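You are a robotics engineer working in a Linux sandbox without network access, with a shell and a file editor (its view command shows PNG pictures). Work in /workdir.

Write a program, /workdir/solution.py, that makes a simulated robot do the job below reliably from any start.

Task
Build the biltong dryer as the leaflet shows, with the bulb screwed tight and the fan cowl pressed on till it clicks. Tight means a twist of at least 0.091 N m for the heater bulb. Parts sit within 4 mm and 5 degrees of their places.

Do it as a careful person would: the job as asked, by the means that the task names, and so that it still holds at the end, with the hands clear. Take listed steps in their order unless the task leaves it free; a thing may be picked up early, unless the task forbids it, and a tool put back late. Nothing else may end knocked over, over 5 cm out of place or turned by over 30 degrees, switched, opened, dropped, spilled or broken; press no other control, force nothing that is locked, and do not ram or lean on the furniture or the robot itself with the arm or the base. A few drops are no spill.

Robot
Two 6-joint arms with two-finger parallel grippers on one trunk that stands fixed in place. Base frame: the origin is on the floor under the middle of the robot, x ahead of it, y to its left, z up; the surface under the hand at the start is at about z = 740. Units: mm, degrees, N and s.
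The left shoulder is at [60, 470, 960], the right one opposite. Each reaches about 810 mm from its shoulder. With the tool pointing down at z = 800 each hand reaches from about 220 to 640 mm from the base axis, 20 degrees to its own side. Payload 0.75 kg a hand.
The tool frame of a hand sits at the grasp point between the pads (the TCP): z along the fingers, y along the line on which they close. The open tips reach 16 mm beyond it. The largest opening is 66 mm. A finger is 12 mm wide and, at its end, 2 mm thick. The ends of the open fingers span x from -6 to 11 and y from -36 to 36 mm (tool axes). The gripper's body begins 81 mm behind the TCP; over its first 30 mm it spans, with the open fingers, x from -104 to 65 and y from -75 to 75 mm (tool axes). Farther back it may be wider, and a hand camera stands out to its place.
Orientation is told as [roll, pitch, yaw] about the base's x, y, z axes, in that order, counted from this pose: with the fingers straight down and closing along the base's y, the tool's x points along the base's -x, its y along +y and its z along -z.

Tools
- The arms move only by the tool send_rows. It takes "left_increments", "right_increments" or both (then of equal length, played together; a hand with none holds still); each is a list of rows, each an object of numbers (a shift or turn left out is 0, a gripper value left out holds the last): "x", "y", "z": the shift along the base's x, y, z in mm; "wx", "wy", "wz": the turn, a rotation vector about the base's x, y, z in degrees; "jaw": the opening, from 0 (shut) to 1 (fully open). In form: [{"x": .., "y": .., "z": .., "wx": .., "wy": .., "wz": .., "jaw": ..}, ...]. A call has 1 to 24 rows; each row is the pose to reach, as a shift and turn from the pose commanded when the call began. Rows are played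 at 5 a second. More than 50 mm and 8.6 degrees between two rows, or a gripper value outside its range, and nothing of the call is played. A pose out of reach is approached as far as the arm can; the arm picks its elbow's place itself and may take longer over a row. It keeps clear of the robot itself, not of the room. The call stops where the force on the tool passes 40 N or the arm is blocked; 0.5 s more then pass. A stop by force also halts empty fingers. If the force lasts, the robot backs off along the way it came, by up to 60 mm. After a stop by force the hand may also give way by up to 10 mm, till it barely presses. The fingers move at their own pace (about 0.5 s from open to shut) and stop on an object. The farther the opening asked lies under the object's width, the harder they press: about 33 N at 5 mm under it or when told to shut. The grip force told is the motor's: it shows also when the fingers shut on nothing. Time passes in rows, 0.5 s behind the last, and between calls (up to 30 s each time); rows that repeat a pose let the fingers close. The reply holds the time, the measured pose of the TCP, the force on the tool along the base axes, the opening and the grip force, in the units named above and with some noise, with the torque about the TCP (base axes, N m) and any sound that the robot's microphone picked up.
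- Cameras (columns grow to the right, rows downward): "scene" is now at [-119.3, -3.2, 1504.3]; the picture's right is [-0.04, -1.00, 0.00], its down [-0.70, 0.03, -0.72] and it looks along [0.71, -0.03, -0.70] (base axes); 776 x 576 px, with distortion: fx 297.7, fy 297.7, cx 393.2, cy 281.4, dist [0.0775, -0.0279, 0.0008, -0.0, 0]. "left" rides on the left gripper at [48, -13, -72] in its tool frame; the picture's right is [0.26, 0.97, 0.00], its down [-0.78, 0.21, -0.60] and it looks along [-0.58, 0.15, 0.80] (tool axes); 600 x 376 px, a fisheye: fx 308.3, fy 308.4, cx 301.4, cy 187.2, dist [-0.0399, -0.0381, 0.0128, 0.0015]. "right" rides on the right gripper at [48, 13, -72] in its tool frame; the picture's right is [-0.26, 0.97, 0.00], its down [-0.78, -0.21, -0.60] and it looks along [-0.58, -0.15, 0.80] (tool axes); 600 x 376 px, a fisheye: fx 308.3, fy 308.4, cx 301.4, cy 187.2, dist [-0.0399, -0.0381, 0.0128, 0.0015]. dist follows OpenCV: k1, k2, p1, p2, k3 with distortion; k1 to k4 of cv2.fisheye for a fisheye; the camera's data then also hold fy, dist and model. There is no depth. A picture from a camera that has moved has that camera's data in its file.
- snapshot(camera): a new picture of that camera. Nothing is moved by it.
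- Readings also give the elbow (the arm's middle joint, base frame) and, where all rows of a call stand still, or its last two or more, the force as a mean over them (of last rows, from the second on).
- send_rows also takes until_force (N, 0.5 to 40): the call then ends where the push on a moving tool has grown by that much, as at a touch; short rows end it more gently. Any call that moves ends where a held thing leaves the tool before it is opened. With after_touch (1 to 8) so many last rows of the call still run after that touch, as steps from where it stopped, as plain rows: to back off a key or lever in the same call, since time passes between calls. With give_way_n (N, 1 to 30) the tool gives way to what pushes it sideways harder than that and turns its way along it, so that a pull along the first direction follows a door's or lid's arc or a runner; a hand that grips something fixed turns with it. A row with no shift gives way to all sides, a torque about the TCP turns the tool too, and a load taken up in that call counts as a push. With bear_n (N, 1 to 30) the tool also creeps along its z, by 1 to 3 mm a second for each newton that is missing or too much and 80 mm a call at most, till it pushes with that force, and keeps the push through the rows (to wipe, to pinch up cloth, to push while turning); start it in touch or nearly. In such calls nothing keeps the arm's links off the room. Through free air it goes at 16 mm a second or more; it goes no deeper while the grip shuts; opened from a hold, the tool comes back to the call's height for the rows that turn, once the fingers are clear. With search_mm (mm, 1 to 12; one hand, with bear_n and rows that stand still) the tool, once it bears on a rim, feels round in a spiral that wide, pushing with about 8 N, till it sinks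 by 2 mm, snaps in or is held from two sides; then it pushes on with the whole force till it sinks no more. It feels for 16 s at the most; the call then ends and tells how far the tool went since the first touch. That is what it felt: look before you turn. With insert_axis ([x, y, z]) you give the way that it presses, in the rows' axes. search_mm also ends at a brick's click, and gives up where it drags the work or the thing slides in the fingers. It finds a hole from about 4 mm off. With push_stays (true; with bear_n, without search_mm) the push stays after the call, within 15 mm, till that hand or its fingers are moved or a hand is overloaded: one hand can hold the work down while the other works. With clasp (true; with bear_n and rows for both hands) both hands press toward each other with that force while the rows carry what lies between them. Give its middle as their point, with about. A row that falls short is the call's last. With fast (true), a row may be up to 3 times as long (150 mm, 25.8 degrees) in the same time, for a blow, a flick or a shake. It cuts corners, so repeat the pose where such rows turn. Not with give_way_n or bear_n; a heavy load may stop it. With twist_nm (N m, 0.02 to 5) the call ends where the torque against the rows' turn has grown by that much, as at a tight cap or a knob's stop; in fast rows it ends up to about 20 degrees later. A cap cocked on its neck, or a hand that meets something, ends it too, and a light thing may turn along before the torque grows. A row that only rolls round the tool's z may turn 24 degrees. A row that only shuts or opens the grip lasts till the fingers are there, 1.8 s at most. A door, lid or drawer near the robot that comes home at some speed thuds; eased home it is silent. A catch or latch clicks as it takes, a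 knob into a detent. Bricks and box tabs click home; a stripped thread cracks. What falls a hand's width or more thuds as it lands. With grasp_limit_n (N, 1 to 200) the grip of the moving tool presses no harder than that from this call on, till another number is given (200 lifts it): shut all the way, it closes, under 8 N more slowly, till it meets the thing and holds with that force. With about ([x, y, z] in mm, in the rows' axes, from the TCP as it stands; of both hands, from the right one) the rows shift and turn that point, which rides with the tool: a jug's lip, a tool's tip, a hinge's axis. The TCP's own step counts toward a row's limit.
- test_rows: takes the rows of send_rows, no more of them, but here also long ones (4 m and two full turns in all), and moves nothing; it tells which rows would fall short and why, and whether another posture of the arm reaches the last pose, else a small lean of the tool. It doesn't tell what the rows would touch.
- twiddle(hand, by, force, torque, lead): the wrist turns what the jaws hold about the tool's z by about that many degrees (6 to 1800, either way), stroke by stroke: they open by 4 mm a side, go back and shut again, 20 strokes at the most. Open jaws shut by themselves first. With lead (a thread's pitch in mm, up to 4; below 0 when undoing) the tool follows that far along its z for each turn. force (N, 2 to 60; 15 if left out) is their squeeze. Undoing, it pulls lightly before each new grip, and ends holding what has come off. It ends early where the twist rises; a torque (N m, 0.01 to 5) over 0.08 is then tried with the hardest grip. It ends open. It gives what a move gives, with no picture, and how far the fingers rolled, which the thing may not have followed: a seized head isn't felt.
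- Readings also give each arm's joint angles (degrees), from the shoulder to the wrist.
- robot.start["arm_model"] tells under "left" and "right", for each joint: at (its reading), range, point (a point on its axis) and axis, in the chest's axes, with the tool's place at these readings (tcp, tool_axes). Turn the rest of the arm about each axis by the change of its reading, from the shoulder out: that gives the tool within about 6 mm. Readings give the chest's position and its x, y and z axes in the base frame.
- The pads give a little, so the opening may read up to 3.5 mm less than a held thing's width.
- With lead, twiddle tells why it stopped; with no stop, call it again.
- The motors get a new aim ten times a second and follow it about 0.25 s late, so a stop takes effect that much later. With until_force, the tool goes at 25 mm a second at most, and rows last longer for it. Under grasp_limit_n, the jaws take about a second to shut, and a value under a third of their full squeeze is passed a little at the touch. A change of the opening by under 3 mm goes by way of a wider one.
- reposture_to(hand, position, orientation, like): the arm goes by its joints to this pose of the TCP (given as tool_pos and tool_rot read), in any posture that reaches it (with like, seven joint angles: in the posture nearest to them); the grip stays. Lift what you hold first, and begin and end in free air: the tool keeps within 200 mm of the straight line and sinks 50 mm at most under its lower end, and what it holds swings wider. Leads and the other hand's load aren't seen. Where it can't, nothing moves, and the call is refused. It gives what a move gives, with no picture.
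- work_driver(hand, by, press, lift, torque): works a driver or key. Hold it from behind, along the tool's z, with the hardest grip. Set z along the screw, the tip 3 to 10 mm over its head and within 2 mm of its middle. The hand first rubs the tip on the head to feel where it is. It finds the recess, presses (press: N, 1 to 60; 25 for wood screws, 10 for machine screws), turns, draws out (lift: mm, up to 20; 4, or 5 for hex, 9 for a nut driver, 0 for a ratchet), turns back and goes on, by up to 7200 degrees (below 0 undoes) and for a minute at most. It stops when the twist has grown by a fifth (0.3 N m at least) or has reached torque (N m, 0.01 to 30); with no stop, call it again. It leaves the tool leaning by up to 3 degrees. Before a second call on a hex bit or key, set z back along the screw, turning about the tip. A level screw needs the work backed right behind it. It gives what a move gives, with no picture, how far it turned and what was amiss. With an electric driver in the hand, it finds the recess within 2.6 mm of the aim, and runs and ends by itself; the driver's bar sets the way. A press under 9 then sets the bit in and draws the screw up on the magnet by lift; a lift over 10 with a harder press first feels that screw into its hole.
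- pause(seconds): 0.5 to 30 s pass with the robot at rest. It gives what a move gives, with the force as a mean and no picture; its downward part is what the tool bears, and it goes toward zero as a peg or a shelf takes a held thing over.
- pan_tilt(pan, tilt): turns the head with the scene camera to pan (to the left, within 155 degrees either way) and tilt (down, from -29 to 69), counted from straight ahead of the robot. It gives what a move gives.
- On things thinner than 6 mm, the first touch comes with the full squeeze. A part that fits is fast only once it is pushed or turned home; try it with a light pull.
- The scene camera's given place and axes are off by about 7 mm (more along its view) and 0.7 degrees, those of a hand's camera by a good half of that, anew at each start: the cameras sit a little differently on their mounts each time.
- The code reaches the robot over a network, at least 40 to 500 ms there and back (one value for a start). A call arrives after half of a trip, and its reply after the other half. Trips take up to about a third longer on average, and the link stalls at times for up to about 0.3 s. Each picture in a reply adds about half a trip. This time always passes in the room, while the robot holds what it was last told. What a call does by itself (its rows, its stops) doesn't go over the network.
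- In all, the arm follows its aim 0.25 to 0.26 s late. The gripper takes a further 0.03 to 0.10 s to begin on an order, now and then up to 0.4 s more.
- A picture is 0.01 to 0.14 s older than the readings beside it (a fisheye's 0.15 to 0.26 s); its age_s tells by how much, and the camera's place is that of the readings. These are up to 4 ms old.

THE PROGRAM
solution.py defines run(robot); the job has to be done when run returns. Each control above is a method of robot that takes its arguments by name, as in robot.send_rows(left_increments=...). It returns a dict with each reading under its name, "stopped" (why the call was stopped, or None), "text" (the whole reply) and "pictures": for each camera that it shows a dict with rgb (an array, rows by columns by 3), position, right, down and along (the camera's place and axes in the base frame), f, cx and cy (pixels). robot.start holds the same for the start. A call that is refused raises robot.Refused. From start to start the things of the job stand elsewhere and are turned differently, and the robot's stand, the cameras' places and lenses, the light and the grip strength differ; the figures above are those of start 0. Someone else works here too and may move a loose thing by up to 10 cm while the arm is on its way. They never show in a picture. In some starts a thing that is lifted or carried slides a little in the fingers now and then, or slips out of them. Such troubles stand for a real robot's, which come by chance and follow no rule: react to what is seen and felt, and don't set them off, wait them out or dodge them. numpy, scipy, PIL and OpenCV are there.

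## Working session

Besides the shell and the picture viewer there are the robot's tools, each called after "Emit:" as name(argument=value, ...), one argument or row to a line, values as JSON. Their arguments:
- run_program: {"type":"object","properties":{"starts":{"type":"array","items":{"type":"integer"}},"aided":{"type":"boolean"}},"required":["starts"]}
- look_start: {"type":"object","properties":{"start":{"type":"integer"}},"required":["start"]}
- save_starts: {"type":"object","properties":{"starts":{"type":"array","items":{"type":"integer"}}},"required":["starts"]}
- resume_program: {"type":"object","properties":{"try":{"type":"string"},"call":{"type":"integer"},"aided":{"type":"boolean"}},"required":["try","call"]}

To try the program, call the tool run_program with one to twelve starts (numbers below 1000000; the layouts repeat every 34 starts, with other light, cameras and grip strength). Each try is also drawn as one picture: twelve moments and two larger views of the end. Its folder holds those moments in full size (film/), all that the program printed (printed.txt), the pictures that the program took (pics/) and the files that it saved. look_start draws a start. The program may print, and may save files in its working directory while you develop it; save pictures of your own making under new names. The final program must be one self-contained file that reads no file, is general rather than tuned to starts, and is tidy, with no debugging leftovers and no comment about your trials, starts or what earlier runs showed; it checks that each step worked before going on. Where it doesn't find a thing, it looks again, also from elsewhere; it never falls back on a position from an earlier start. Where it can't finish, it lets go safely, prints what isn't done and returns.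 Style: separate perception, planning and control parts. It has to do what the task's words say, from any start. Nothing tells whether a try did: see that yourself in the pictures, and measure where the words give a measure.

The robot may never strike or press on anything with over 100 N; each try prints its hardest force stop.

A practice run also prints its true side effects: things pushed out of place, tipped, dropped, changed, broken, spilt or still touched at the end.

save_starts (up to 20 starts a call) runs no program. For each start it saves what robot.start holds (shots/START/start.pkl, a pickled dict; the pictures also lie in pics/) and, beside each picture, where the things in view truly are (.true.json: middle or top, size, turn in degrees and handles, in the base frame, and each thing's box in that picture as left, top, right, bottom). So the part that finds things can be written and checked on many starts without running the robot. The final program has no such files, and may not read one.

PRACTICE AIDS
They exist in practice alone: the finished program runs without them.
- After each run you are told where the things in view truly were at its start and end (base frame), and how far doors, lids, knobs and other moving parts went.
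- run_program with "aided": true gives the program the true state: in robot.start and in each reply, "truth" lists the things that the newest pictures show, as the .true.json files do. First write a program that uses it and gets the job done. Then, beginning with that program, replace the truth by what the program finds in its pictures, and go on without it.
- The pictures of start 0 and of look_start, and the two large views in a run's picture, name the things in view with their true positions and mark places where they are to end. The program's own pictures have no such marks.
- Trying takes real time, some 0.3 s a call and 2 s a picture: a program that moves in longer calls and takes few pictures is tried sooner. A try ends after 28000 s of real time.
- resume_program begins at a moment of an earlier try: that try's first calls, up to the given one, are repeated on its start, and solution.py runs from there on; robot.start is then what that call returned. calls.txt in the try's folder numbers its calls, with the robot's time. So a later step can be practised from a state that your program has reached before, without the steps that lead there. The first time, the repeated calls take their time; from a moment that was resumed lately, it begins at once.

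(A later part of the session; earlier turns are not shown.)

```bash
cd /workdir; head -c 27000 src/5_planning.py
```

```text
# ======================================================================================
# Planning: postures, paths and views
# ======================================================================================

JOINT_LEVERS = np.array([8.0, 8.0, 7.0, 4.0, 4.0, 2.5])  # roughly how far a degree in each joint moves the hand
CHANCE = np.random.default_rng(0)


class Trouble(Exception):
    """A step that didn't work or can't be done as things stand, with the thing whose pose is now in doubt."""

    def __init__(self, message, thing=None):
        super().__init__(message)
        self.thing = thing


def strain(joints):
    """How awkward postures are: near a joint's end, a straight elbow or a straight wrist. Infinite if unusable."""
    room = np.minimum(joints - JOINT_LOW, JOINT_HIGH + [0, 3, 0, 0, 0, 0] - joints).min(-1)
    bend, nod = joints[..., 2] - ELBOW_KINK, joints[..., 4]
    cost = sum((np.maximum(0, easy - angle) / scale) ** 2
               for angle, easy, scale in ((bend, 50, 18), (nod, 45, 18), (room, 16, 8)))
    return np.where((room > 6) & (bend > 17) & (nod > 17), cost, np.inf)


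def way_length(start, goal):
    return norm((goal - start) * JOINT_LEVERS, axis=-1)


class Space:
    """Where one arm can go with its fingers at a gap and with a load, which is given in the tool's frame."""

    def __init__(self, hand, obstacles, gap, load=None):
        self.hand, self.obstacles, self.loaded = hand, obstacles, load is not None
        pieces = hand_pieces(np.eye(4), gap) + ([load] if load else [])
        self.centres = np.vstack([piece.beads[0] for piece in pieces])
        kinds = [piece.kind for piece in pieces] + [LOWER_LINK, UPPER_LINK]
        self.radii = np.concatenate([kind.beads[:, 3] for kind in kinds])

    def clearance(self, joints, enough=ROOMY, floor=TABLE_Z):
        _, upper, _, fore, _, tool = link_poses(self.hand, joints)
        centres = np.concatenate([apply(tool, self.centres), apply(fore, LOWER_LINK.beads[:, :3]),
                                  apply(upper, UPPER_LINK.beads[:, :3])], -2)
        return np.minimum(clearance(centres, self.radii, self.obstacles, enough),
                          (centres[..., 2] - self.radii).min(-1) - floor)

    def palm_room(self, joints, kind, pose):
        """How far the palm is from the table and from the thing between the fingers."""
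        centres = apply(tool_pose(self.hand, joints), PALM.beads[:, :3])
        return np.minimum(clearance(centres, PALM.beads[:, 3], [Thing(kind, pose)]),
                          (centres[..., 2] - PALM.beads[:, 3]).min(-1) - TABLE_Z) - 5

    def palm_clearance(self, joints):
        return clearance(apply(tool_pose(self.hand, joints), PALM.beads[:, :3]), PALM.beads[:, 3], self.obstacles, 40)

    def _waypoints(self, ends, count):
        """Postures over both ends and round the way between them, with the hand leaning as it does at the ends."""
        tools = tool_pose(self.hand, ends)
        steps = np.array([25, 50, 90, 150, 220])[:, None]
        exits = np.concatenate([move(z=steps) @ tools, tools @ move(z=-steps)]).reshape(-1, 4, 4)
        share = np.clip(CHANCE.uniform(-0.2, 1.2, (count, 1)), 0, 1)
        poses = turn(Z, CHANCE.normal(0, 90, count)) @ tools[share[:, 0].round().astype(int)]
        poses[:, :3, 3] = (tools[0, :3, 3] + share * (tools[1, :3, 3] - tools[0, :3, 3])
                           + CHANCE.normal((-30, 0, 110), (90, 90, 70), (count, 3)))
        direct = ends[0] + share * (ends[1] - ends[0]) + CHANCE.normal([0, -15, 0, 0, 0, 0], 12, (count, 6))
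        joints = np.vstack([joints_for(self.hand, np.vstack([exits, poses])), direct[::3]])
        return joints[np.isfinite(strain(joints))]

    def path(self, start, goal):
        """Postures that lead from start to goal, well clear of things and with a load kept upright if that can be."""
        ends = np.array([start, goal])
        if not np.all((goal > JOINT_LOW + 1) & (goal < JOINT_HIGH - 1)):
            raise Trouble(f"the {self.hand} arm doesn't reach")
        end_room, end_ups = self.clearance(ends), tool_pose(self.hand, ends)[:, 2, :3]
        half_lean = np.degrees(np.arccos(np.clip(end_ups[0] @ end_ups[1], -1, 1))) / 2

        def free(joints):
            needed = np.minimum(margin, (end_room - 1.5 + margin / 200 * way_length(joints[:, None], ends)).min(1))
            upright = (tool_pose(self.hand, joints)[:, 2, :3] @ end_ups.T).max(1) > np.cos(np.radians(half_lean + sway))
            return (self.clearance(joints, margin + 1) > needed) & (upright | (not self.loaded))

        def passable(a, b):
            joints = np.linspace(a, b, 3 + int(way_length(a, b) / 18))
            return free(joints[2::5]).all() and free(joints).all()

        for margin, sway, count in ((30, 20, 150), (18, 20, 300), (18, 40, 400), (6, 50, 600)):
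            if passable(start, goal):
                return ends
            waypoints = self._waypoints(ends, count)
            nodes = np.vstack([ends, waypoints[free(waypoints)]])
            route = shortest_route(nodes, ROOMY - self.clearance(nodes), passable)
            if route:
                return nodes[route]
        raise Trouble(f"the {self.hand} arm finds no free way")


def shortest_route(nodes, tolls, passable):
    """The postures' numbers on a way from the first to the second. Only the legs of promising ways are tested."""
    lengths = way_length(nodes[:, None], nodes) ** 1.4 / 10 + tolls + 1
    passed = set()
    for _ in range(250):
        before = dijkstra(csr_matrix(lengths), indices=0, return_predecessors=True)[1]
        if before[1] < 0:
            break
        route = [1]
        while route[0]:
            route.insert(0, before[route[0]])
        for a, b in set(itertools.pairwise(route)) - passed:
            if passable(nodes[a], nodes[b]):
                passed.add((a, b))
                lengths[a, b] /= 3
            else:
                lengths[a, b] = lengths[b, a] = 0
        if passed.issuperset(itertools.pairwise(route)):
            for index in range(len(route) - 2, 0, -1):
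                if passable(nodes[route[index - 1]], nodes[route[index + 1]]):
                    del route[index]
            return route
    return None


def straight_path(hand, start, goal):
    """Postures that take the tool along a straight line."""
    change = difference(goal, start)
    shares = np.linspace(0, 1, 2 + int(norm(change) / 8))
    joints = joints_for(hand, np.array([displaced(start, share * change) for share in shares]))
    if not np.all((joints > JOINT_LOW + 1) & (joints < JOINT_HIGH - 1)) or joints[:, 2].min() < ELBOW_KINK + 6:
        raise Trouble(f"the {hand} arm doesn't reach")
    return joints


def parking_posture(hand):
    """High up beside the work, and out of the head's view of it."""
    joints = joints_for(hand, move(300, 440 * SIDE[hand], 1075) @ FINGERS_DOWN)
    return joints * [1, 1, 1, 1, 1, 0]


def looking_postures(hand, mount, targets, distances, headings, dips):
    """Postures in which the camera has each target just beyond the fingertips."""
    cameras = (move(*np.transpose(targets)) @ turn(Z, headings) @ turn(Y, 90 + dips) @ move(z=-distances)
               @ turn(Y, -10) @ turn(Z, 90))
    return joints_for(hand, cameras @ inv(mount))


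def visibility(camera, points, things):
    """How well a hand's camera at this pose would show each point, from 0 to 1."""
    offsets = points - camera[:3, 3]
    distance, rays = norm(offsets, axis=1), unit(offsets)
    local = rays @ camera[:3, :3]
    shown = (local[:, 2] > 0.62) & (np.abs(local[:, 1]) < 0.5)
    shown[shown] = first_hits(things, camera[:3, 3], rays[shown])[0] > distance[shown] - 3
    return shown * np.minimum(1, 260 / distance)


def watching_posture(space, mount, part, landmarks, facing):
    """A posture from which a hand sees a part and the landmarks well, looking roughly along or against facing."""
    foot, count = part.pose[:3, 3], 3000
    lowest = min(-50, 0.7 * (landmarks[0].pose[2, 3] - foot[2]))
    targets = foot + CHANCE.uniform(lowest, min(70, part.kind.height + 20), (count, 1)) * [0, 0, 1]
    headings = bearing(foot - SHOULDER[space.hand]) + CHANCE.uniform(-110, 110, count)
    joints = looking_postures(space.hand, mount, targets, CHANCE.uniform(160, 380, count), headings,
                              CHANCE.uniform(15, 65, count))
    joints = joints[strain(joints) < 1][:500]
    joints = joints[space.clearance(joints) > 35][:100]
    if not len(joints):
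        raise Trouble(f"the {space.hand} hand has no place to watch from")
    own = apply(part.pose, part.kind.bounds.corners * [1.1, 1.1, 0.7])
    marks = np.vstack([apply(thing.pose, thing.kind.bulk[0].corners) for thing in landmarks])

    def worth(posture):
        tool = tool_pose(space.hand, posture)
        shown = visibility(tool @ mount, np.vstack([own, marks]), space.obstacles + hand_pieces(tool, WIDEST_GAP)[:2])
        squareness = abs(unit((foot - (tool @ mount)[:3, 3]) * [1, 1, 0]) @ facing)
        return shown[:len(own)].mean() * (0.15 + shown[len(own):].mean()) * (0.6 + min(squareness, 0.8))

    return max(joints, key=worth)


class Tour:
    """Chooses views of the table for the hands, each showing most of what has been seen least."""

    def __init__(self, table, area, height=TABLE_Z + 35):
        points = grid(*[np.arange(low, high, 35) for low, high in area.T], [height])
        self.table, self.points = table, points[table.distance(points) < 40]
        self.unseen = np.ones(len(self.points))
        self.visited = {hand: [] for hand in HANDS}

    def next_view(self, space, mount, landmarks, lowest, margin):
        """The next posture for a hand, unlike its earlier ones and with landmarks in view."""
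        hand, count = space.hand, 1500
        targets = CHANCE.choice(self.points, count)
        headings = bearing(targets - SHOULDER[hand]) + CHANCE.uniform(-130, 130, count)
        joints = looking_postures(hand, mount, targets, CHANCE.uniform(200, 400, count), headings,
                                  CHANCE.uniform(45, 95, count))
        joints = joints[strain(joints) < 1]
        tips = tool_pose(hand, joints)[:, :3, 3]
        joints = joints[(tips[:, 2] > lowest) & (self.table.distance(tips + [60, 0, 0]) < -100)
                        & (norm((tips - SHOULDER[hand])[:, :2], axis=1) > 220)][:150]
        joints = joints[space.clearance(joints) > margin][:60]
        if not len(joints):
            raise Trouble(f"the {hand} hand has no place to look from")
        corners = np.vstack([apply(thing.pose, thing.kind.bulk[0].corners) for thing in landmarks] + [self.points[:1]])
        shown = np.array([visibility(tool @ mount, np.vstack([self.points, corners]),
                                     space.obstacles + hand_pieces(tool, WIDEST_GAP)[:2]) for tool in tool_pose(hand, joints)])
        steepness = np.clip(1.3 * unit((tool_pose(hand, joints) @ mount)[:, None, :3, 3] - self.points)[..., 2], 0, 1)
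        ground, marks = shown[:, :len(self.points)] * steepness, shown[:, len(self.points):]
        novelty = np.min([np.full(len(joints), 90.0)] + [norm((joints - earlier) * [0.5, 1, 1, 1, 1, 0.5], axis=1)
                                                         for earlier in self.visited[hand]], 0)
        best = np.argmax(ground @ self.unseen * novelty * (1 + np.minimum(marks.sum(1), 8)))
        self.unseen *= 1 - 0.7 * ground[best]
        self.visited[hand].append(joints[best])
        return joints[best]


# ======================================================================================
# Planning: grips, transfers and where to build
# ======================================================================================

PINCH = move(3.5, 0, 10)
OPEN_TO_TAKE, OPEN_TO_LEAVE = 14.0, 7.0
STROKE = 154  # degrees that the wrist turns the bulb at one go
Grip = collections.namedtuple("Grip", "hand width gap back_off pose held")  # the tool's pose as it takes, and as it holds


class Grips:
    """The ways to hold a kind, as tool poses in its frame. Those in one column come to the same hold.

    A family is (width, x, y, height of the fingertips, turns about z, largest tilt, cost). The hand tilts about
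    the line on which it closes, so that the pads stay flat on the thing. Thin things right themselves in the
    fingers, so they can also be taken askew: each skew is (turn about z, roll to one side).
    """

    def __init__(self, kind, lift, skews, *families):
        variants, (swings, rolls) = [], np.transpose([(0, 0), *skews])
        for width, x, y, tips, yaws, most_tilt, cost in families:
            for yaw, tilt in grid(yaws, np.linspace(-most_tilt, most_tilt, 1 + 2 * round(most_tilt / 7.5))):
                cosine, sine = np.cos(np.radians(tilt)), abs(np.sin(np.radians(tilt)))
                pinches = (move(x, y, tips + 4) @ turn(Z, swings) @ turn(X, rolls) @ move(z=7 * cosine + 5 * sine - 4)
                           @ turn(Z, yaw) @ FINGERS_DOWN @ turn(Y, tilt))
                depth = min((kind.height - tips) / (abs(cosine) + 1e-6), kind.bounds.half[:2].max() / (sine + 1e-6) + 7)
                variants.append((pinches @ inv(PINCH), width, depth + 25, cost + (tilt / 50) ** 2))
        poses, self.widths, self.back_offs, self.costs = map(np.array, zip(*variants))
        self.poses = np.vstack(turn(Z, np.arange(0, 360, kind.period or 15))[:, None, None] @ poses.swapaxes(0, 1))
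        self.swings = np.resize(np.abs(swings), len(self.poses))
        self.gaps = np.minimum(self.widths + OPEN_TO_TAKE + 0.75 * self.swings[:, None], WIDEST_GAP)
        self.lift, self.tried = lift, {hand: [] for hand in HANDS}

    def repeats(self, hand, tools):
        """How often each tool pose, or one much like it, has been tried on this kind."""
        return sum((norm(tools[:, :3, 3] - tool[:3, 3], axis=1) < 25) & (norm((tools - tool)[:, :3, :3], axis=(1, 2)) < 0.6)
                   for tool in self.tried[hand])

    def choose(self, hand, column, row, held_row):
        return Grip(hand, self.widths[column], self.gaps[row, column], self.back_offs[column],
                    *self.poses[[row, held_row], column])


GRIPS = {kind: Grips(kind, *rest) for kind, *rest in (
    (BASE, 0, (), (44.6, 0, 0, DECK + 2, np.arange(0, 180, 15), 60, 0)),
    (STAND, 0, (), *[(28.8, x, 24.9, 25, (0, 180), 23, abs(x) / 60) for x in (-90, -30, 30, 90)]),
    (LID, 30, (), (49.8, 0, 0, LID_DECK + 2, (0, 90), 60, 0)),
    (BULB, 35, (), (25.6, 0, 0, 27, [0], 68, 0), (25.6, 0, 0, 33, [0], 120, 3)),
    (DISH, 30, (), (45.4, 0, 0, 6, [90], 60, 0), (3, 21.2, 0, 7, (90, 270), 38, 3), (3, 0, 35.7, 7, (0, 180), 30, 4)),
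    (SHIELD, 40, (), (54, 0, 0, 40, [0], 68, 0), (54, 0, 0, 52, [0], 45, 2)),
    (POST, 45, (), (20, 0, 0, 155, [0], 90, 0)),
    (MESH, 58, grid([0], [-14, -7, 7, 14]), (4, 0, 0, 142, [0], 60, 0)),
    (PANE, 58, grid([0], [-21, -14, -7, 7, 14, 21]), *[(4, x, 0, 138, [0], 60, abs(x) / 10) for x in (-25, 0, 25)]),
    (ROD, 30, [*grid([0], [-21, -14, -7, 7, 14, 21]), *grid([-55, -25, 25, 55], [-12, 0, 12])],
     *[(9.5, x, 0, 1, [0], 60, (x / 25) ** 2) for x in (-40, -20, 0, 20, 40)]),
    (FAN, 30, (), (38.6, 0, 0, 14, [0], 60, 0)),
    (COWL, 40, (), (57.7, 0, 0, 12, [0], 60, 0)))}


def handling_costs(hand, kind, pose, obstacles=None, height=None):
    """What each grip costs to take a thing from a pose, or to bring it there from a height above.

    Without obstacles this goes by posture alone, and the pose may be a stack.
    """
    if pose.ndim > 2 and len(pose) > 20:
        return np.concatenate([handling_costs(hand, kind, half, None, height) for half in np.array_split(pose, 2)])
    grips = GRIPS[kind]
    tools = pose[..., None, None, :, :] @ grips.poses
    roll = np.abs(tools[..., 2, 1])
    usable = (roll < (0.08 if height and kind is not ROD else 0.66)) & (tools[..., 2, 2] < 0.2)
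    usable &= (grips.swings[:, None] == 0) | (not height)
    tools, (rows, columns) = tools[usable], np.nonzero(usable)[-2:]
    joints = joints_for(hand, np.stack([tools, tools @ move(z=-grips.back_offs[columns]), move(z=height or grips.lift) @ tools]))
    costs = strain(joints).mean(0) + np.nan_to_num(np.maximum(0, 90 - joints[0, :, 2]) / 25) ** 2
    costs += 0 if height else 4 * grips.repeats(hand, tools) + grips.swings[rows] / 8
    costs[np.ptp(joints, axis=0).max(-1) > 70] = np.inf
    gaps = np.minimum(grips.widths[columns] + OPEN_TO_LEAVE, WIDEST_GAP) if height else grips.gaps[rows, columns]
    for gap in set(gaps) if obstacles is not None else ():
        space = Space(hand, obstacles, gap)
        chosen = np.flatnonzero(np.isfinite(costs) & (gaps == gap))
        for some in np.array_split(chosen, 1 + len(chosen) // 80):
            postures = np.concatenate([joints[:, some], joints[:2, some].mean(0, keepdims=True)])
            room = np.minimum(space.clearance(postures, 12, TABLE_Z - 12).min(0), space.palm_room(postures[0], kind, pose))
            costs[some] += np.interp(room, (-3, 0.5, 12), (12, 3, 0), left=np.inf)
    all_costs = np.where(usable, (roll / 0.13) ** 1.5, np.inf)
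    all_costs[usable] += costs
    return all_costs


def taking_cost(thing, obstacles):
    return min(handling_costs(hand, thing.kind, thing.pose, obstacles).min() for hand in HANDS)


def carrying_costs(hand, starts, ends):
    """How far the wrist turns between two tool poses, and how far that tips the load on the way."""
    first, last = joints_for(hand, starts), joints_for(hand, ends)
    upright = np.sum(tool_pose(hand, (first + last) / 2)[:, 2, :3] * unit((starts + ends)[:, 2, :3]), 1)
    return (norm((last - first)[:, 3:], axis=1) / 200) ** 2 + 12 * (1 - upright) + 100 * (upright < 0)


class Transfer:
    """The best way to take a thing from a pose to a goal, which it enters from a height above."""

    def __init__(self, kind, pose, goal, obstacles, height=None):
        grips = GRIPS[kind]
        self.goal, self.height, self.cost, self.grip = goal, height or ENTRIES[kind].height, np.inf, None
        for hand in HANDS:
            taking = handling_costs(hand, kind, pose, obstacles) + grips.costs
            if taking.min() >= self.cost:
                continue
            costs = taking[:, None] + handling_costs(hand, kind, goal, obstacles, self.height)
            cheapest = np.argsort(costs, None)[:min(np.isfinite(costs).sum(), 400)]
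            rows, held_rows, columns = np.unravel_index(cheapest, costs.shape)
            costs = costs.flat[cheapest] + carrying_costs(hand, pose @ grips.poses[rows, columns], goal @ grips.poses[held_rows, columns])
            space = Space(hand, obstacles, 0)
            for i in itertools.takewhile(lambda i: costs[i] < self.cost, np.argsort(costs)[:30]):
                grip = grips.choose(hand, columns[i], rows[i], held_rows[i])
                cost = costs[i] + (0 if height else ENTRIES[kind].side_costs(space, goal, inv(grip.held)).min())
                if cost < self.cost:
                    self.cost, self.grip = cost, grip


def next_transfer(parts, goals, things):
    """Which of like parts to fetch next and for which goal, so that no goal is walled in by the others."""
    def cost(part, goal, more=()):
        return min(Transfer(part.kind, part.pose, goal, [*(thing for thing in things if thing is not part), *more]).cost, 40)

    costs = np.array([[cost(part, goal) for goal in goals] for part in parts])

    def urgency(pair):
        others = [Thing(parts[0].kind, goal) for goal in np.delete(goals, pair[1], 0)]
        return costs[pair] < 40, cost(parts[pair[0]], goals[pair[1]], others) - 1.2 * costs[pair]

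    return max(zip(*linear_sum_assignment(costs)), key=urgency)


def floor_gaps(kind, poses, things):
    """For each thing and each pose of a kind, how far their footprints are apart."""
    gaps = np.empty((len(things), len(poses)), np.float32)
    own = poses[:, :2, :2]
    for gap, thing in zip(gaps, things):
        sides = thing.pose[:2, :3] * thing.kind.bounds.half
        heading = turn(Z, bearing(max(sides.T, key=norm)))[:2, :2]
        axes = np.concatenate([own, np.broadcast_to(heading, own.shape)], 2)
        apart = np.abs(np.einsum("ni,nij->nj", thing.middle[:2] - poses[:, :2, 3], axes))
        gap[:] = (apart - kind.bounds.half[:2] @ np.abs(own.transpose(0, 2, 1) @ axes) - np.abs(sides.T @ axes).sum(1)).max(1)
    return gaps


def lies_on(upper, lower):
    return min(upper.middle[2] - lower.middle[2], upper.pose[2, 3] - lower.pose[2, 3]) > 4 > clearance(*upper.beads, [lower])


def edge_gaps(kind, poses, table):
    return -np.max([table.distance(apply(poses, corner[None])[:, 0]) for corner in kind.bounds.corners[::2]], 0)


def free_poses(kind, attitude, table, things):
    """Poses of a kind all over the table, and the room that each has round it."""
    x, y, yaw = grid(*[np.arange(low, high, 20) for low, high in WORK_AREA.T], np.arange(0, kind.period or 360, 15)).T
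    poses = move(x, y, TABLE_Z) @ turn(Z, yaw)
    room = np.minimum(floor_gaps(kind, poses, things).min(0), edge_gaps(kind, poses, table))
    return poses @ attitude, room - norm(attitude[:2, 3])


def refuge(space, kind, hold, table):
    """A free pose on the table where a hand can stand its load, just as it holds it."""
    poses, room = free_poses(kind, np.eye(4), table, space.obstacles)
    some = CHANCE.permutation(np.flatnonzero(room > 12))[:1500]
    poses = poses[some] @ turn(Z, kind.period * CHANCE.integers(4, size=len(some)))
    tools = poses @ inv(hold)
    joints = joints_for(space.hand, np.stack([tools, tools @ move(z=-60), move(z=GRIPS[kind].lift) @ tools]))
    costs = strain(joints).max(0) - np.minimum(room[some], 60) / 20
    for i in np.argsort(costs)[:300]:
        if np.isfinite(costs[i]) and space.clearance(joints[:, i], 15, TABLE_Z - 12).min() > 10:
            return poses[i]
    raise Trouble(f"there is no place to put the {kind.name} down")


def resting_place(thing, goal, table, obstacles, later_obstacles, keep_out, attitude):
    """A transfer to a free pose on the table from which a thing best gets on to its goal later; None if there is none."""
    kind, grips = thing.kind, GRIPS[thing.kind]
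    poses, room = free_poses(kind, attitude, table, obstacles + keep_out)
    reach = np.array([norm(poses[:, :2, 3] - SHOULDER[hand][:2], axis=1) for hand in HANDS])
    some = np.concatenate([CHANCE.permutation(np.flatnonzero((room > 12) & (reach.min(0) > 240) & (within < 660)))[:60]
                           for within in (reach.max(0), reach.min(0))])
    poses, to, on = poses[some], [], []
    for hand in HANDS:
        there = handling_costs(hand, kind, poses).min(1) + grips.costs
        to.append(there + handling_costs(hand, kind, thing.pose, obstacles).min(0))
        on.append(there + handling_costs(hand, kind, goal, later_obstacles, ENTRIES[kind].height).min(0))
    crowding = -np.minimum(room[some], 60) / 20
    order = np.argsort(np.min(to, (0, 2)) + np.minimum(np.min(on, (0, 2)), 40) + crowding)
    least, best = np.inf, None
    for count, i in enumerate(order[:50]):
        transfer = Transfer(kind, thing.pose, poses[i], obstacles, grips.lift)
        cost = transfer.cost + min(Transfer(kind, poses[i], goal, later_obstacles).cost, 40) + crowding[i]
        if cost < least:
            least, best = cost, transfer
        if count > max(5, least):
            break
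    return best


def allotment_costs(parts, goals, obstacles=None):
    """What it costs at best to bring like parts to their goals. Without obstacles, for each row of goals."""
    kind = parts[0].kind
    grips, costs = GRIPS[kind], 60.0
    for hand in HANDS:
        taking = np.array([handling_costs(hand, kind, part.pose, obstacles).min(0) for part in parts]) + grips.costs
        leaving = np.stack([handling_costs(hand, kind, goal, obstacles, ENTRIES[kind].height).min(-2)
                            for goal in np.moveaxis(goals, -3, 0)], -2)
        direct = (leaving[..., None, :] + taking).min(-1)
        relayed = leaving.min(-1, keepdims=True) + (3 if kind in STEADY else 25 if kind is POST else 60)
        costs = np.minimum(costs, np.minimum(direct, relayed))
    orders = np.array(list(itertools.permutations(range(len(parts)))))
    return costs[..., np.arange(len(parts)), orders].sum(-1).min(-1)


def scene_before(kind, things, base):
    """The things as they will stand when it is a kind's turn, with the base at this pose."""
    earlier = list(itertools.takewhile(lambda other: other is not kind, PLACES))
    return ([thing for thing in things if thing.kind not in earlier + [BASE]] + [Thing(BASE, base)]
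            + [Thing(other, base @ place) for other in earlier for place in PLACES[other]])


def screwing_postures(hand, bulb):
    """Postures with the tool on the axis of a bulb, or of each of a stack, and the wrist's last joint at its middle."""
    return joints_for(hand, bulb @ move(z=40) @ FINGERS_DOWN) * [1, 1, 1, 1, 1, 0]


def steadying_postures(hand, base):
    """Postures in which shut fingertips bear on the base far from its middle, with the hand leaning outward."""
    spots = np.vstack([grid([-102, 102], [-28, 28]), grid([-62, 62], [-67, 67])])
    index, swing, tilt, roll = grid(range(len(spots)), [-40, 0, 40], [30, 42, 54], np.arange(0, 360, 45)).T
    x, y = spots[index.astype(int)].T
    tools = (base @ move(x, y, DECK + 3) @ turn(Z, bearing(np.c_[x, y]) + swing) @ turn(Y, tilt) @ turn(Z, roll)
             @ FINGERS_DOWN @ move(-4, 0, -17))
    joints = joints_for(hand, np.stack([tools, move(z=25) @ tools]))
    return joints[0, np.isfinite(strain(joints)).all(0) & (np.ptp(joints, axis=0).max(1) < 40)]


def screwing_plan(base, obstacles):
    """The hand that screws the bulb in, the posture in which its strokes begin, and that of the other hand."""
    choices = []
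    for hand, other in itertools.permutations(HANDS):
        upright, holds = screwing_postures(hand, base @ PLACES[BULB][0]), steadying_postures(other, base)
        if not np.isfinite(strain(upright)) or not len(holds):
            continue
        hold_rooms = Space(other, obstacles + arm_pieces(hand, upright, 40)[3:], 0).clearance(holds, 30)
        for middle in range(-80, 81, 40):
            stroke = upright + (middle + SIDE[hand] * np.linspace(STROKE, -STROKE, 7)[:, None] / 2) * np.eye(6)[5]
            swept = [piece for tool in tool_pose(hand, stroke) for piece in hand_pieces(tool, 40)]
            rooms = np.minimum(hold_rooms, Space(other, swept, 0).clearance(holds, 30))
            rooms = np.minimum(rooms, Space(hand, obstacles, 40).palm_clearance(stroke).min())
            costs = np.where(rooms > 3, strain(upright) + strain(holds) + abs(middle) / 100 - rooms / 4, np.inf)
            choices.append((costs.min(), hand, stroke[0], holds[costs.argmin()]))
    cost, *plan = min(choices, key=lambda choice: choice[0], default=[np.inf])
    if not np.isfinite(cost):
        raise Trouble("there is no room to hold the base and turn the bulb")
    return plan
```

```bash
cd /workdir; tail -c +27001 src/5_planning.py; cat tools/build.py
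```

```text
def pressing_plan(cowl, obstacles):
    """The hand and posture with which to press two fingertips on the cowl's top."""
    yaw, tilt = grid(range(0, 360, 15), range(-40, 41, 10)).T
    tools = cowl @ move(z=COWL.height) @ turn(Z, yaw) @ FINGERS_DOWN @ turn(Y, tilt) @ move(-4, 0, -17)
    choices = []
    for hand in HANDS:
        joints = joints_for(hand, np.stack([tools, move(z=40) @ tools]))
        costs = strain(joints).max(0) + (tilt / 25) ** 2 + np.abs(wrap(yaw, 90)) / 15 + joints[0, :, 1] / 20
        costs[(Space(hand, obstacles, 45).clearance(np.nan_to_num(joints[1])) < 20) | np.isnan(costs)] = np.inf
        choices.append((costs.min(), hand, joints[0, costs.argmin()]))
    return min(choices, key=lambda choice: choice[0])[1:]


def building_costs(base, things):
    """How awkward the build is with the base at a pose. A stack of poses is judged by the arms' postures alone."""
    costs = 2 * np.minimum(50, np.min([strain(screwing_postures(hand, base @ PLACES[BULB][0])) for hand in HANDS], 0))
    for kind in (POST, MESH, PANE, LID):
        parts = [thing for thing in things if thing.kind is kind]
        obstacles = [thing for thing in scene_before(kind, things, base) if thing.kind is not kind] if base.ndim == 2 else None
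        if parts:
            costs = costs + allotment_costs(parts, base[..., None, :, :] @ PLACES[kind][:len(parts)], obstacles)
    return costs


def cheapest_ways(tolls, start):
    """Costs and predecessors of the cheapest ways through a grid of x, y and yaw. Turning on the spot costs more."""
    index = np.arange(tolls.size).reshape(tolls.shape)
    free = np.flatnonzero(np.isfinite(tolls))
    steps = grid(*[(-1, 0, 1)] * 3)[:13].astype(int)
    ends = np.array([np.roll(index, step, (0, 1, 2)).flat[free] for step in steps])
    costs = (norm(steps, axis=1) + 1.5 * ~steps[:, :2].any(1))[:, None] * (tolls.flat[free] + tolls.flat[ends]) / 2
    usable = np.isfinite(costs)
    graph = csr_matrix((costs[usable], (np.broadcast_to(free, ends.shape)[usable], ends[usable])), (tolls.size,) * 2)
    return dijkstra(graph, directed=False, indices=start, return_predecessors=True)


def base_route(base, things, table):
    """The poses through which to slide the base to where both hands build best, and the things in its way."""
    offsets = np.arange(-70, 70) * 10.0
    xs, ys = (at + offsets[np.abs(at + offsets - middle) < span] for at, middle, span in zip(base.middle, (500, 150), (300, 400)))
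    x, y, yaw = grid(xs, ys, bearing(base.pose[:3, 0]) + np.arange(0, 180, 5)).T
    poses = move(x, y, base.pose[2, 3]) @ turn(Z, yaw)
    start = np.argmin(np.hypot(x - base.middle[0], y - base.middle[1]))
    loose = [thing for thing in things if thing.kind in STEADY]
    fixed = [thing for thing in things if thing not in loose + [base]]
    fixed_gaps, loose_gaps = floor_gaps(BASE, poses, fixed), floor_gaps(BASE, poses, loose)
    room = np.minimum(fixed_gaps.min(0), edge_gaps(BASE, poses, table) + 8)
    touched = loose_gaps < np.clip(loose_gaps[:, [start]] - 1, 0, 9)
    efforts = np.array([6.0 if thing.kind is LID else 2.5 for thing in loose])
    tolls = np.where(room > min(5, room[start] - 1), 0.05 + 0.02 * np.maximum(0, 15 - room) + 0.1 * efforts @ touched, np.inf)
    tolls = tolls.reshape(len(xs), len(ys), -1)
    tolls[[0, -1]] = tolls[:, [0, -1]] = np.inf
    lengths, before = cheapest_ways(tolls, start)
    reach = np.max([np.hypot(x - at[0], y - at[1]) for at in SHOULDER.values()], 0)
    ends = np.flatnonzero(np.isfinite(lengths) & (room > 12))
    ends = np.r_[start, CHANCE.permutation(ends[np.argsort(reach[ends])][:9000])[:350]]
    tall = [thing.middle[2] + thing.kind.bounds.half[2] > TABLE_Z + 80 for thing in fixed]
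    costs = np.maximum(0, 50 - fixed_gaps[tall][:, ends].min(0)) / 10
    choices = []
    for end, cost in zip(ends, costs):
        route = [end]
        while route[0] != start:
            route.insert(0, before[route[0]])
        in_way = touched[:, route].any(1)
        squeeze = np.maximum(0, min(12, room[start]) - room[route].min()) / 3
        turning = np.count_nonzero(np.diff(yaw[route]))
        choices.append((cost + efforts @ in_way + squeeze + 0.04 * len(route) + 0.12 * turning + 2 * (end != start), route, in_way))
    promising = np.argsort([choice[0] for choice in choices] + building_costs(poses[ends], things))[:30]
    _, route, in_way = choices[min(promising, key=lambda i: choices[i][0] + building_costs(poses[ends[i]], things))]
    return (move(x[route], y[route], base.pose[2, 3]) @ turn(Z, np.unwrap(yaw[route], period=180)),
            list(itertools.compress(loose, in_way)))


def flat_on_table(pose):
    return move(*pose[:2, 3], TABLE_Z) @ turn(Z, bearing(pose[:3, 0]))


def legs_of(route):
    """Splits a route into legs of at most about 80 mm or 20 degrees."""
    steps = np.array([difference(after, before) for before, after in itertools.pairwise(route)])
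    numbers = np.cumsum(np.maximum(norm(steps[:, :2], axis=1) / 80, np.abs(steps[:, 5]) / 20)).astype(int)
    return [route[1:][numbers == number][::-2][::-1] for number in np.unique(numbers)]


def rest_of_route(route, pose):
    """The route from a pose on, which lies on it or near it."""
    gaps = norm(apply(route, SOCKETS) - apply(pose, SOCKETS), axis=2).max(1)
    return np.concatenate([[pose], route[np.flatnonzero(gaps <= max(gaps.min(), 9)).max() + 1:]])


def making_way(stand, part, things, table):
    """A short route for the empty stand that best frees a part lying close by it."""
    others = [thing for thing in things if thing not in (stand, part)]
    poses = move(*np.vstack([circle(radius, 0, 12) for radius in (20, 33)]).T) @ stand.pose
    poses = poses[np.minimum(floor_gaps(STAND, poses, others + [part]).min(0), edge_gaps(STAND, poses, table)) > 4]
    return np.linspace(stand.pose, min([stand.pose, *poses], key=lambda pose: taking_cost(part, [Thing(STAND, pose), *others])), 3)


def sliding_grip(kind, route, obstacles):
    """The grip that takes a thing farthest along a route, and the number of poses that it gets through."""
    grips, choices = GRIPS[kind], []
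    for hand in HANDS:
        taking = handling_costs(hand, kind, route[0], obstacles) + grips.costs
        joints = joints_for(hand, route[:, None, None] @ grips.poses)
        strains = np.where(np.abs(np.diff(joints, axis=0, prepend=joints[:1])).max(-1) < 30, strain(joints), np.inf)
        counts = np.isfinite(np.cumsum(strains, 0)).sum(0)
        costs = taking + np.nan_to_num(strains, posinf=0).mean(0) + 20 * (counts < len(route)) - counts
        space = Space(hand, obstacles, grips.widths[0] + OPEN_TO_LEAVE)
        for i, j in zip(*np.unravel_index(np.argsort(costs, None)[:25], costs.shape)):
            if np.isfinite(costs[i, j]):
                count = np.cumprod(space.clearance(joints[:counts[i, j], i, j], 10) > 3).sum()
                cost = costs[i, j] + 20 * (count < counts[i, j]) + counts[i, j] - count
                choices += [(cost, grips.choose(hand, j, i, i), count)] if count > 1 else []
    if not choices:
        raise Trouble(f"no hand can take hold of the {kind.name}")
    return min(choices, key=lambda choice: choice[0])[1:]


# ======================================================================================
# Planning: how each part goes in
# ======================================================================================

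class Entry:
    """A part's way into its place. The arms are less exact than the fits, so most parts go in askew:
    one corner dips in where there is room, is swept home, and then guides the rest.

    height: how far above its place the part is brought. rim: the height below which it is in.
    stops, sweep, finish: points (x, y, z, share of the skew) of the leading corner, counted outward and up from
    its place; the share may be given for x and y apart. The arm settles at each stop, within the tolerance,
    and finishes only if the part is in after the sweep.
    corner, skew: the leading corner; how steeply the part rises from it along x and y, and how far it is swung out.
    push, play: the force with which the sweep bears down, and how near its place that has to leave the corner.
    proud: how far above its place the part may still seem to be when it is in.
    """

    def __init__(self, height, rim, stops, sweep=(), finish=((0, 0, 0, 0),), corner=(0, 0), skew=(0, 0, 0),
                 push=0.0, play=3.0, proud=3.0, tolerance=(1.2, 1.2, 0.9, 0.8, 0.8, 0.5)):
        self.height, self.rim, self.stops, self.sweep, self.finish = height, rim, stops, list(sweep), finish
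        self.corner, self.skew, self.tolerance = np.array(corner), np.array(skew), np.array(tolerance)
        self.push, self.play, self.proud = push, play, proud
        self.choices = grid(*[[-1, 1] if reach else [1] for reach in corner])
        self.ways = np.array([self.poses(self.stops + self.sweep, sides) for sides in self.choices])

    def lead(self, sides):
        return move(*self.corner * sides)

    def poses(self, points, sides):
        """The part's poses in its place's frame, when the corner on these sides of x and y leads."""
        poses = []
        for x, y, z, *share in points:
            rise_x, rise_y, swing = self.skew * np.resize(share, 3) * [*sides, sides.prod()]
            poses.append(move(*(self.corner + (x, y)) * sides, z) @ from_twist(np.r_[0, 0, 0, -rise_y, rise_x, -swing]))
        return poses @ inv(self.lead(sides))

    def side_costs(self, space, goal, hold):
        """For each choice of leading sides, how much more awkward and cramped the skew makes it for the arm."""
        joints = joints_for(space.hand, goal @ self.ways @ inv(hold))
        room = space.palm_clearance(np.nan_to_num(joints)).min(1)
        straight = min(strain(joints_for(space.hand, goal @ inv(hold))), 10)
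        return np.maximum(0, strain(joints).max(1) - straight) + np.interp(room, (-5, 5, 25), (12, 3, 0), left=np.inf)

    def best_sides(self, space, goal, hold):
        """The sides that can lead, easiest first. A sweep that bears down goes best away from the shoulder."""
        costs = self.side_costs(space, goal, hold)
        if not np.isfinite(costs).any():
            raise Trouble(f"the {space.hand} arm doesn't reach the place")
        costs -= space.clearance(np.nan_to_num(joints_for(space.hand, goal @ self.ways @ inv(hold))), 25).min(1) / 4
        costs -= self.push * self.choices @ (unit(goal[:2, 3] - SHOULDER[space.hand][:2]) @ goal[:2, :2])
        return [self.choices[i] for i in np.argsort(costs) if costs[i] < costs.min() + 2.5]

    def caught(self, offset, sides):
        """Whether a part at this pose in its place's frame has its leading corner in."""
        *aside, up = (inv(self.lead(sides)) @ offset @ self.lead(sides))[:3, 3]
        return np.abs(aside).max() < self.play and up < self.rim - 2

    def rise(self, offset):
        """How high above its place the highest corner of such a part's foot is."""
        return apply(offset, grid(*zip(self.corner, -self.corner), [0]))[:, 2].max()


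def lowest_release(space, tool):
    """How far above a tool pose the hand has to stay to be clear."""
    heights = np.arange(0, 50, 3)
    room = space.clearance(np.nan_to_num(joints_for(space.hand, move(z=heights) @ tool)), 10)
    return heights[np.argmax(room > min(-2, room.max() - 1))]


def straight_entry(height, rim, stir):
    """Short parts go straight down, and are stirred round under light pressure till they drop in."""
    turns = np.arange(17) / 8
    radii, depths = np.interp(turns, (0, 1, 2), (0, stir, 0)), np.interp(turns, (0, 1.3, 2), (rim - 1, rim - 3, 0))
    spiral = np.c_[radii * np.cos(2 * np.pi * turns), radii * np.sin(2 * np.pi * turns), depths, 0 * turns]
    return Entry(height, rim, [(0, 0, rim + 6, 0)], finish=spiral, tolerance=(0.8, 0.8, 2, 0.8, 0.8, 0.6))


def panel_entry(half_length, swing):
    """The posts rock at a touch. Each is pushed back by an edge, and falls onto it as that slides past the slot.

    The panel comes down swung out like a door, takes the first post, pushes it back, and swings shut on the second.
    """
    first = [(0.5, y, 145, 1) for y in (4, -4, 2.5, 0)]
    second = [(x, 0, 143, share) for x, share in ((7.5, 1), (7.5, 0.2), (0, 0.2), (0, -0.3), (0, 0.15), (0, 0))]
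    return Entry(185, 166, [(-12, 4, 178, 1), (-12, 4, 145, 1)], first + second + [(0, 0, 115, 0)],
                 corner=(half_length, 0), skew=(0, 0, swing), play=6, proud=9, tolerance=(1.2, 1.2, 4, 0.8, 0.8, 0.5))


PANEL_SHAKE = move(0, np.array([0, 4, -4, 2, 0]), 115)
ENTRIES = {
    BULB: straight_entry(35, 8, 3),
    DISH: Entry(28, 4.5, [(-3, -3, 9, 1), (-3, -3, 1.5, 1), (1.5, 1.5, 1.5, 1), (1.5, 1.5, 1.5, 0)],
                corner=(22.7, 37.2), skew=(8, 5, 0), proud=2.6, tolerance=(0.8, 0.8, 0.9, 0.8, 0.8, 0.5)),
    SHIELD: straight_entry(72, 8, 1.5),
    POST: Entry(42, 24, [(-5, -5, 29, 1), (-5, -5, 21, 1)], [(4, 4, 19.5, 1)],
                [(4, 4, 14.5, 0.55), (1, 1, 7.5, 0), (0, 0, 0, 0)], (10, 10), (11.5, 11.5, 0), push=1.5, proud=6),
    MESH: panel_entry(49, 9.5),
    PANE: panel_entry(84, 5.7),
    ROD: straight_entry(30, 8, 0),
    LID: Entry(30, 8, [(4, 4, 15, 1), (4, 4, 3.5, 1), (-2.5, 4, 3.5, 1), (-2.5, 4, 3.5, 0, 1), (0, -2.5, 3.5, 0, 0.8),
                       (0, -2.5, 2.5, 0)], corner=(100, 65), skew=(3, 4.5, 0), proud=4.5,
               tolerance=(0.5, 0.6, 1.2, 0.4, 0.4, 0.25)),
    FAN: Entry(32, 12.3, [(-4, -4, 18, 1)], [(-4, -4, 10, 1), (3, 3, 8.5, 1)], [(3, 3, 3, 0), (0, 0, 0, 0)],
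               (20, 20), (10, 10, 0), push=1.0, proud=5),
    COWL: Entry(45, 12.3, [(2, 2, 29, 1), (2, 2, 16, 1), (2, 2, 6.5, 1), (-2.5, -2.5, 6.5, 1), (-2.5, -2.5, 6.5, 0)],
                corner=(25, 25), skew=(11, 11, 0), proud=8, tolerance=(0.8, 0.8, 1.2, 0.8, 0.8, 0.5)),
}
import glob,os
SRC=os.environ.get('SRC','/workdir/src')
def source(): return ''.join(open(f).read() for f in sorted(glob.glob(SRC+'/*.py')))
def load(g):
    for f in sorted(glob.glob(SRC+'/*.py')): exec(compile(open(f).read(),f,'exec'),g)
```

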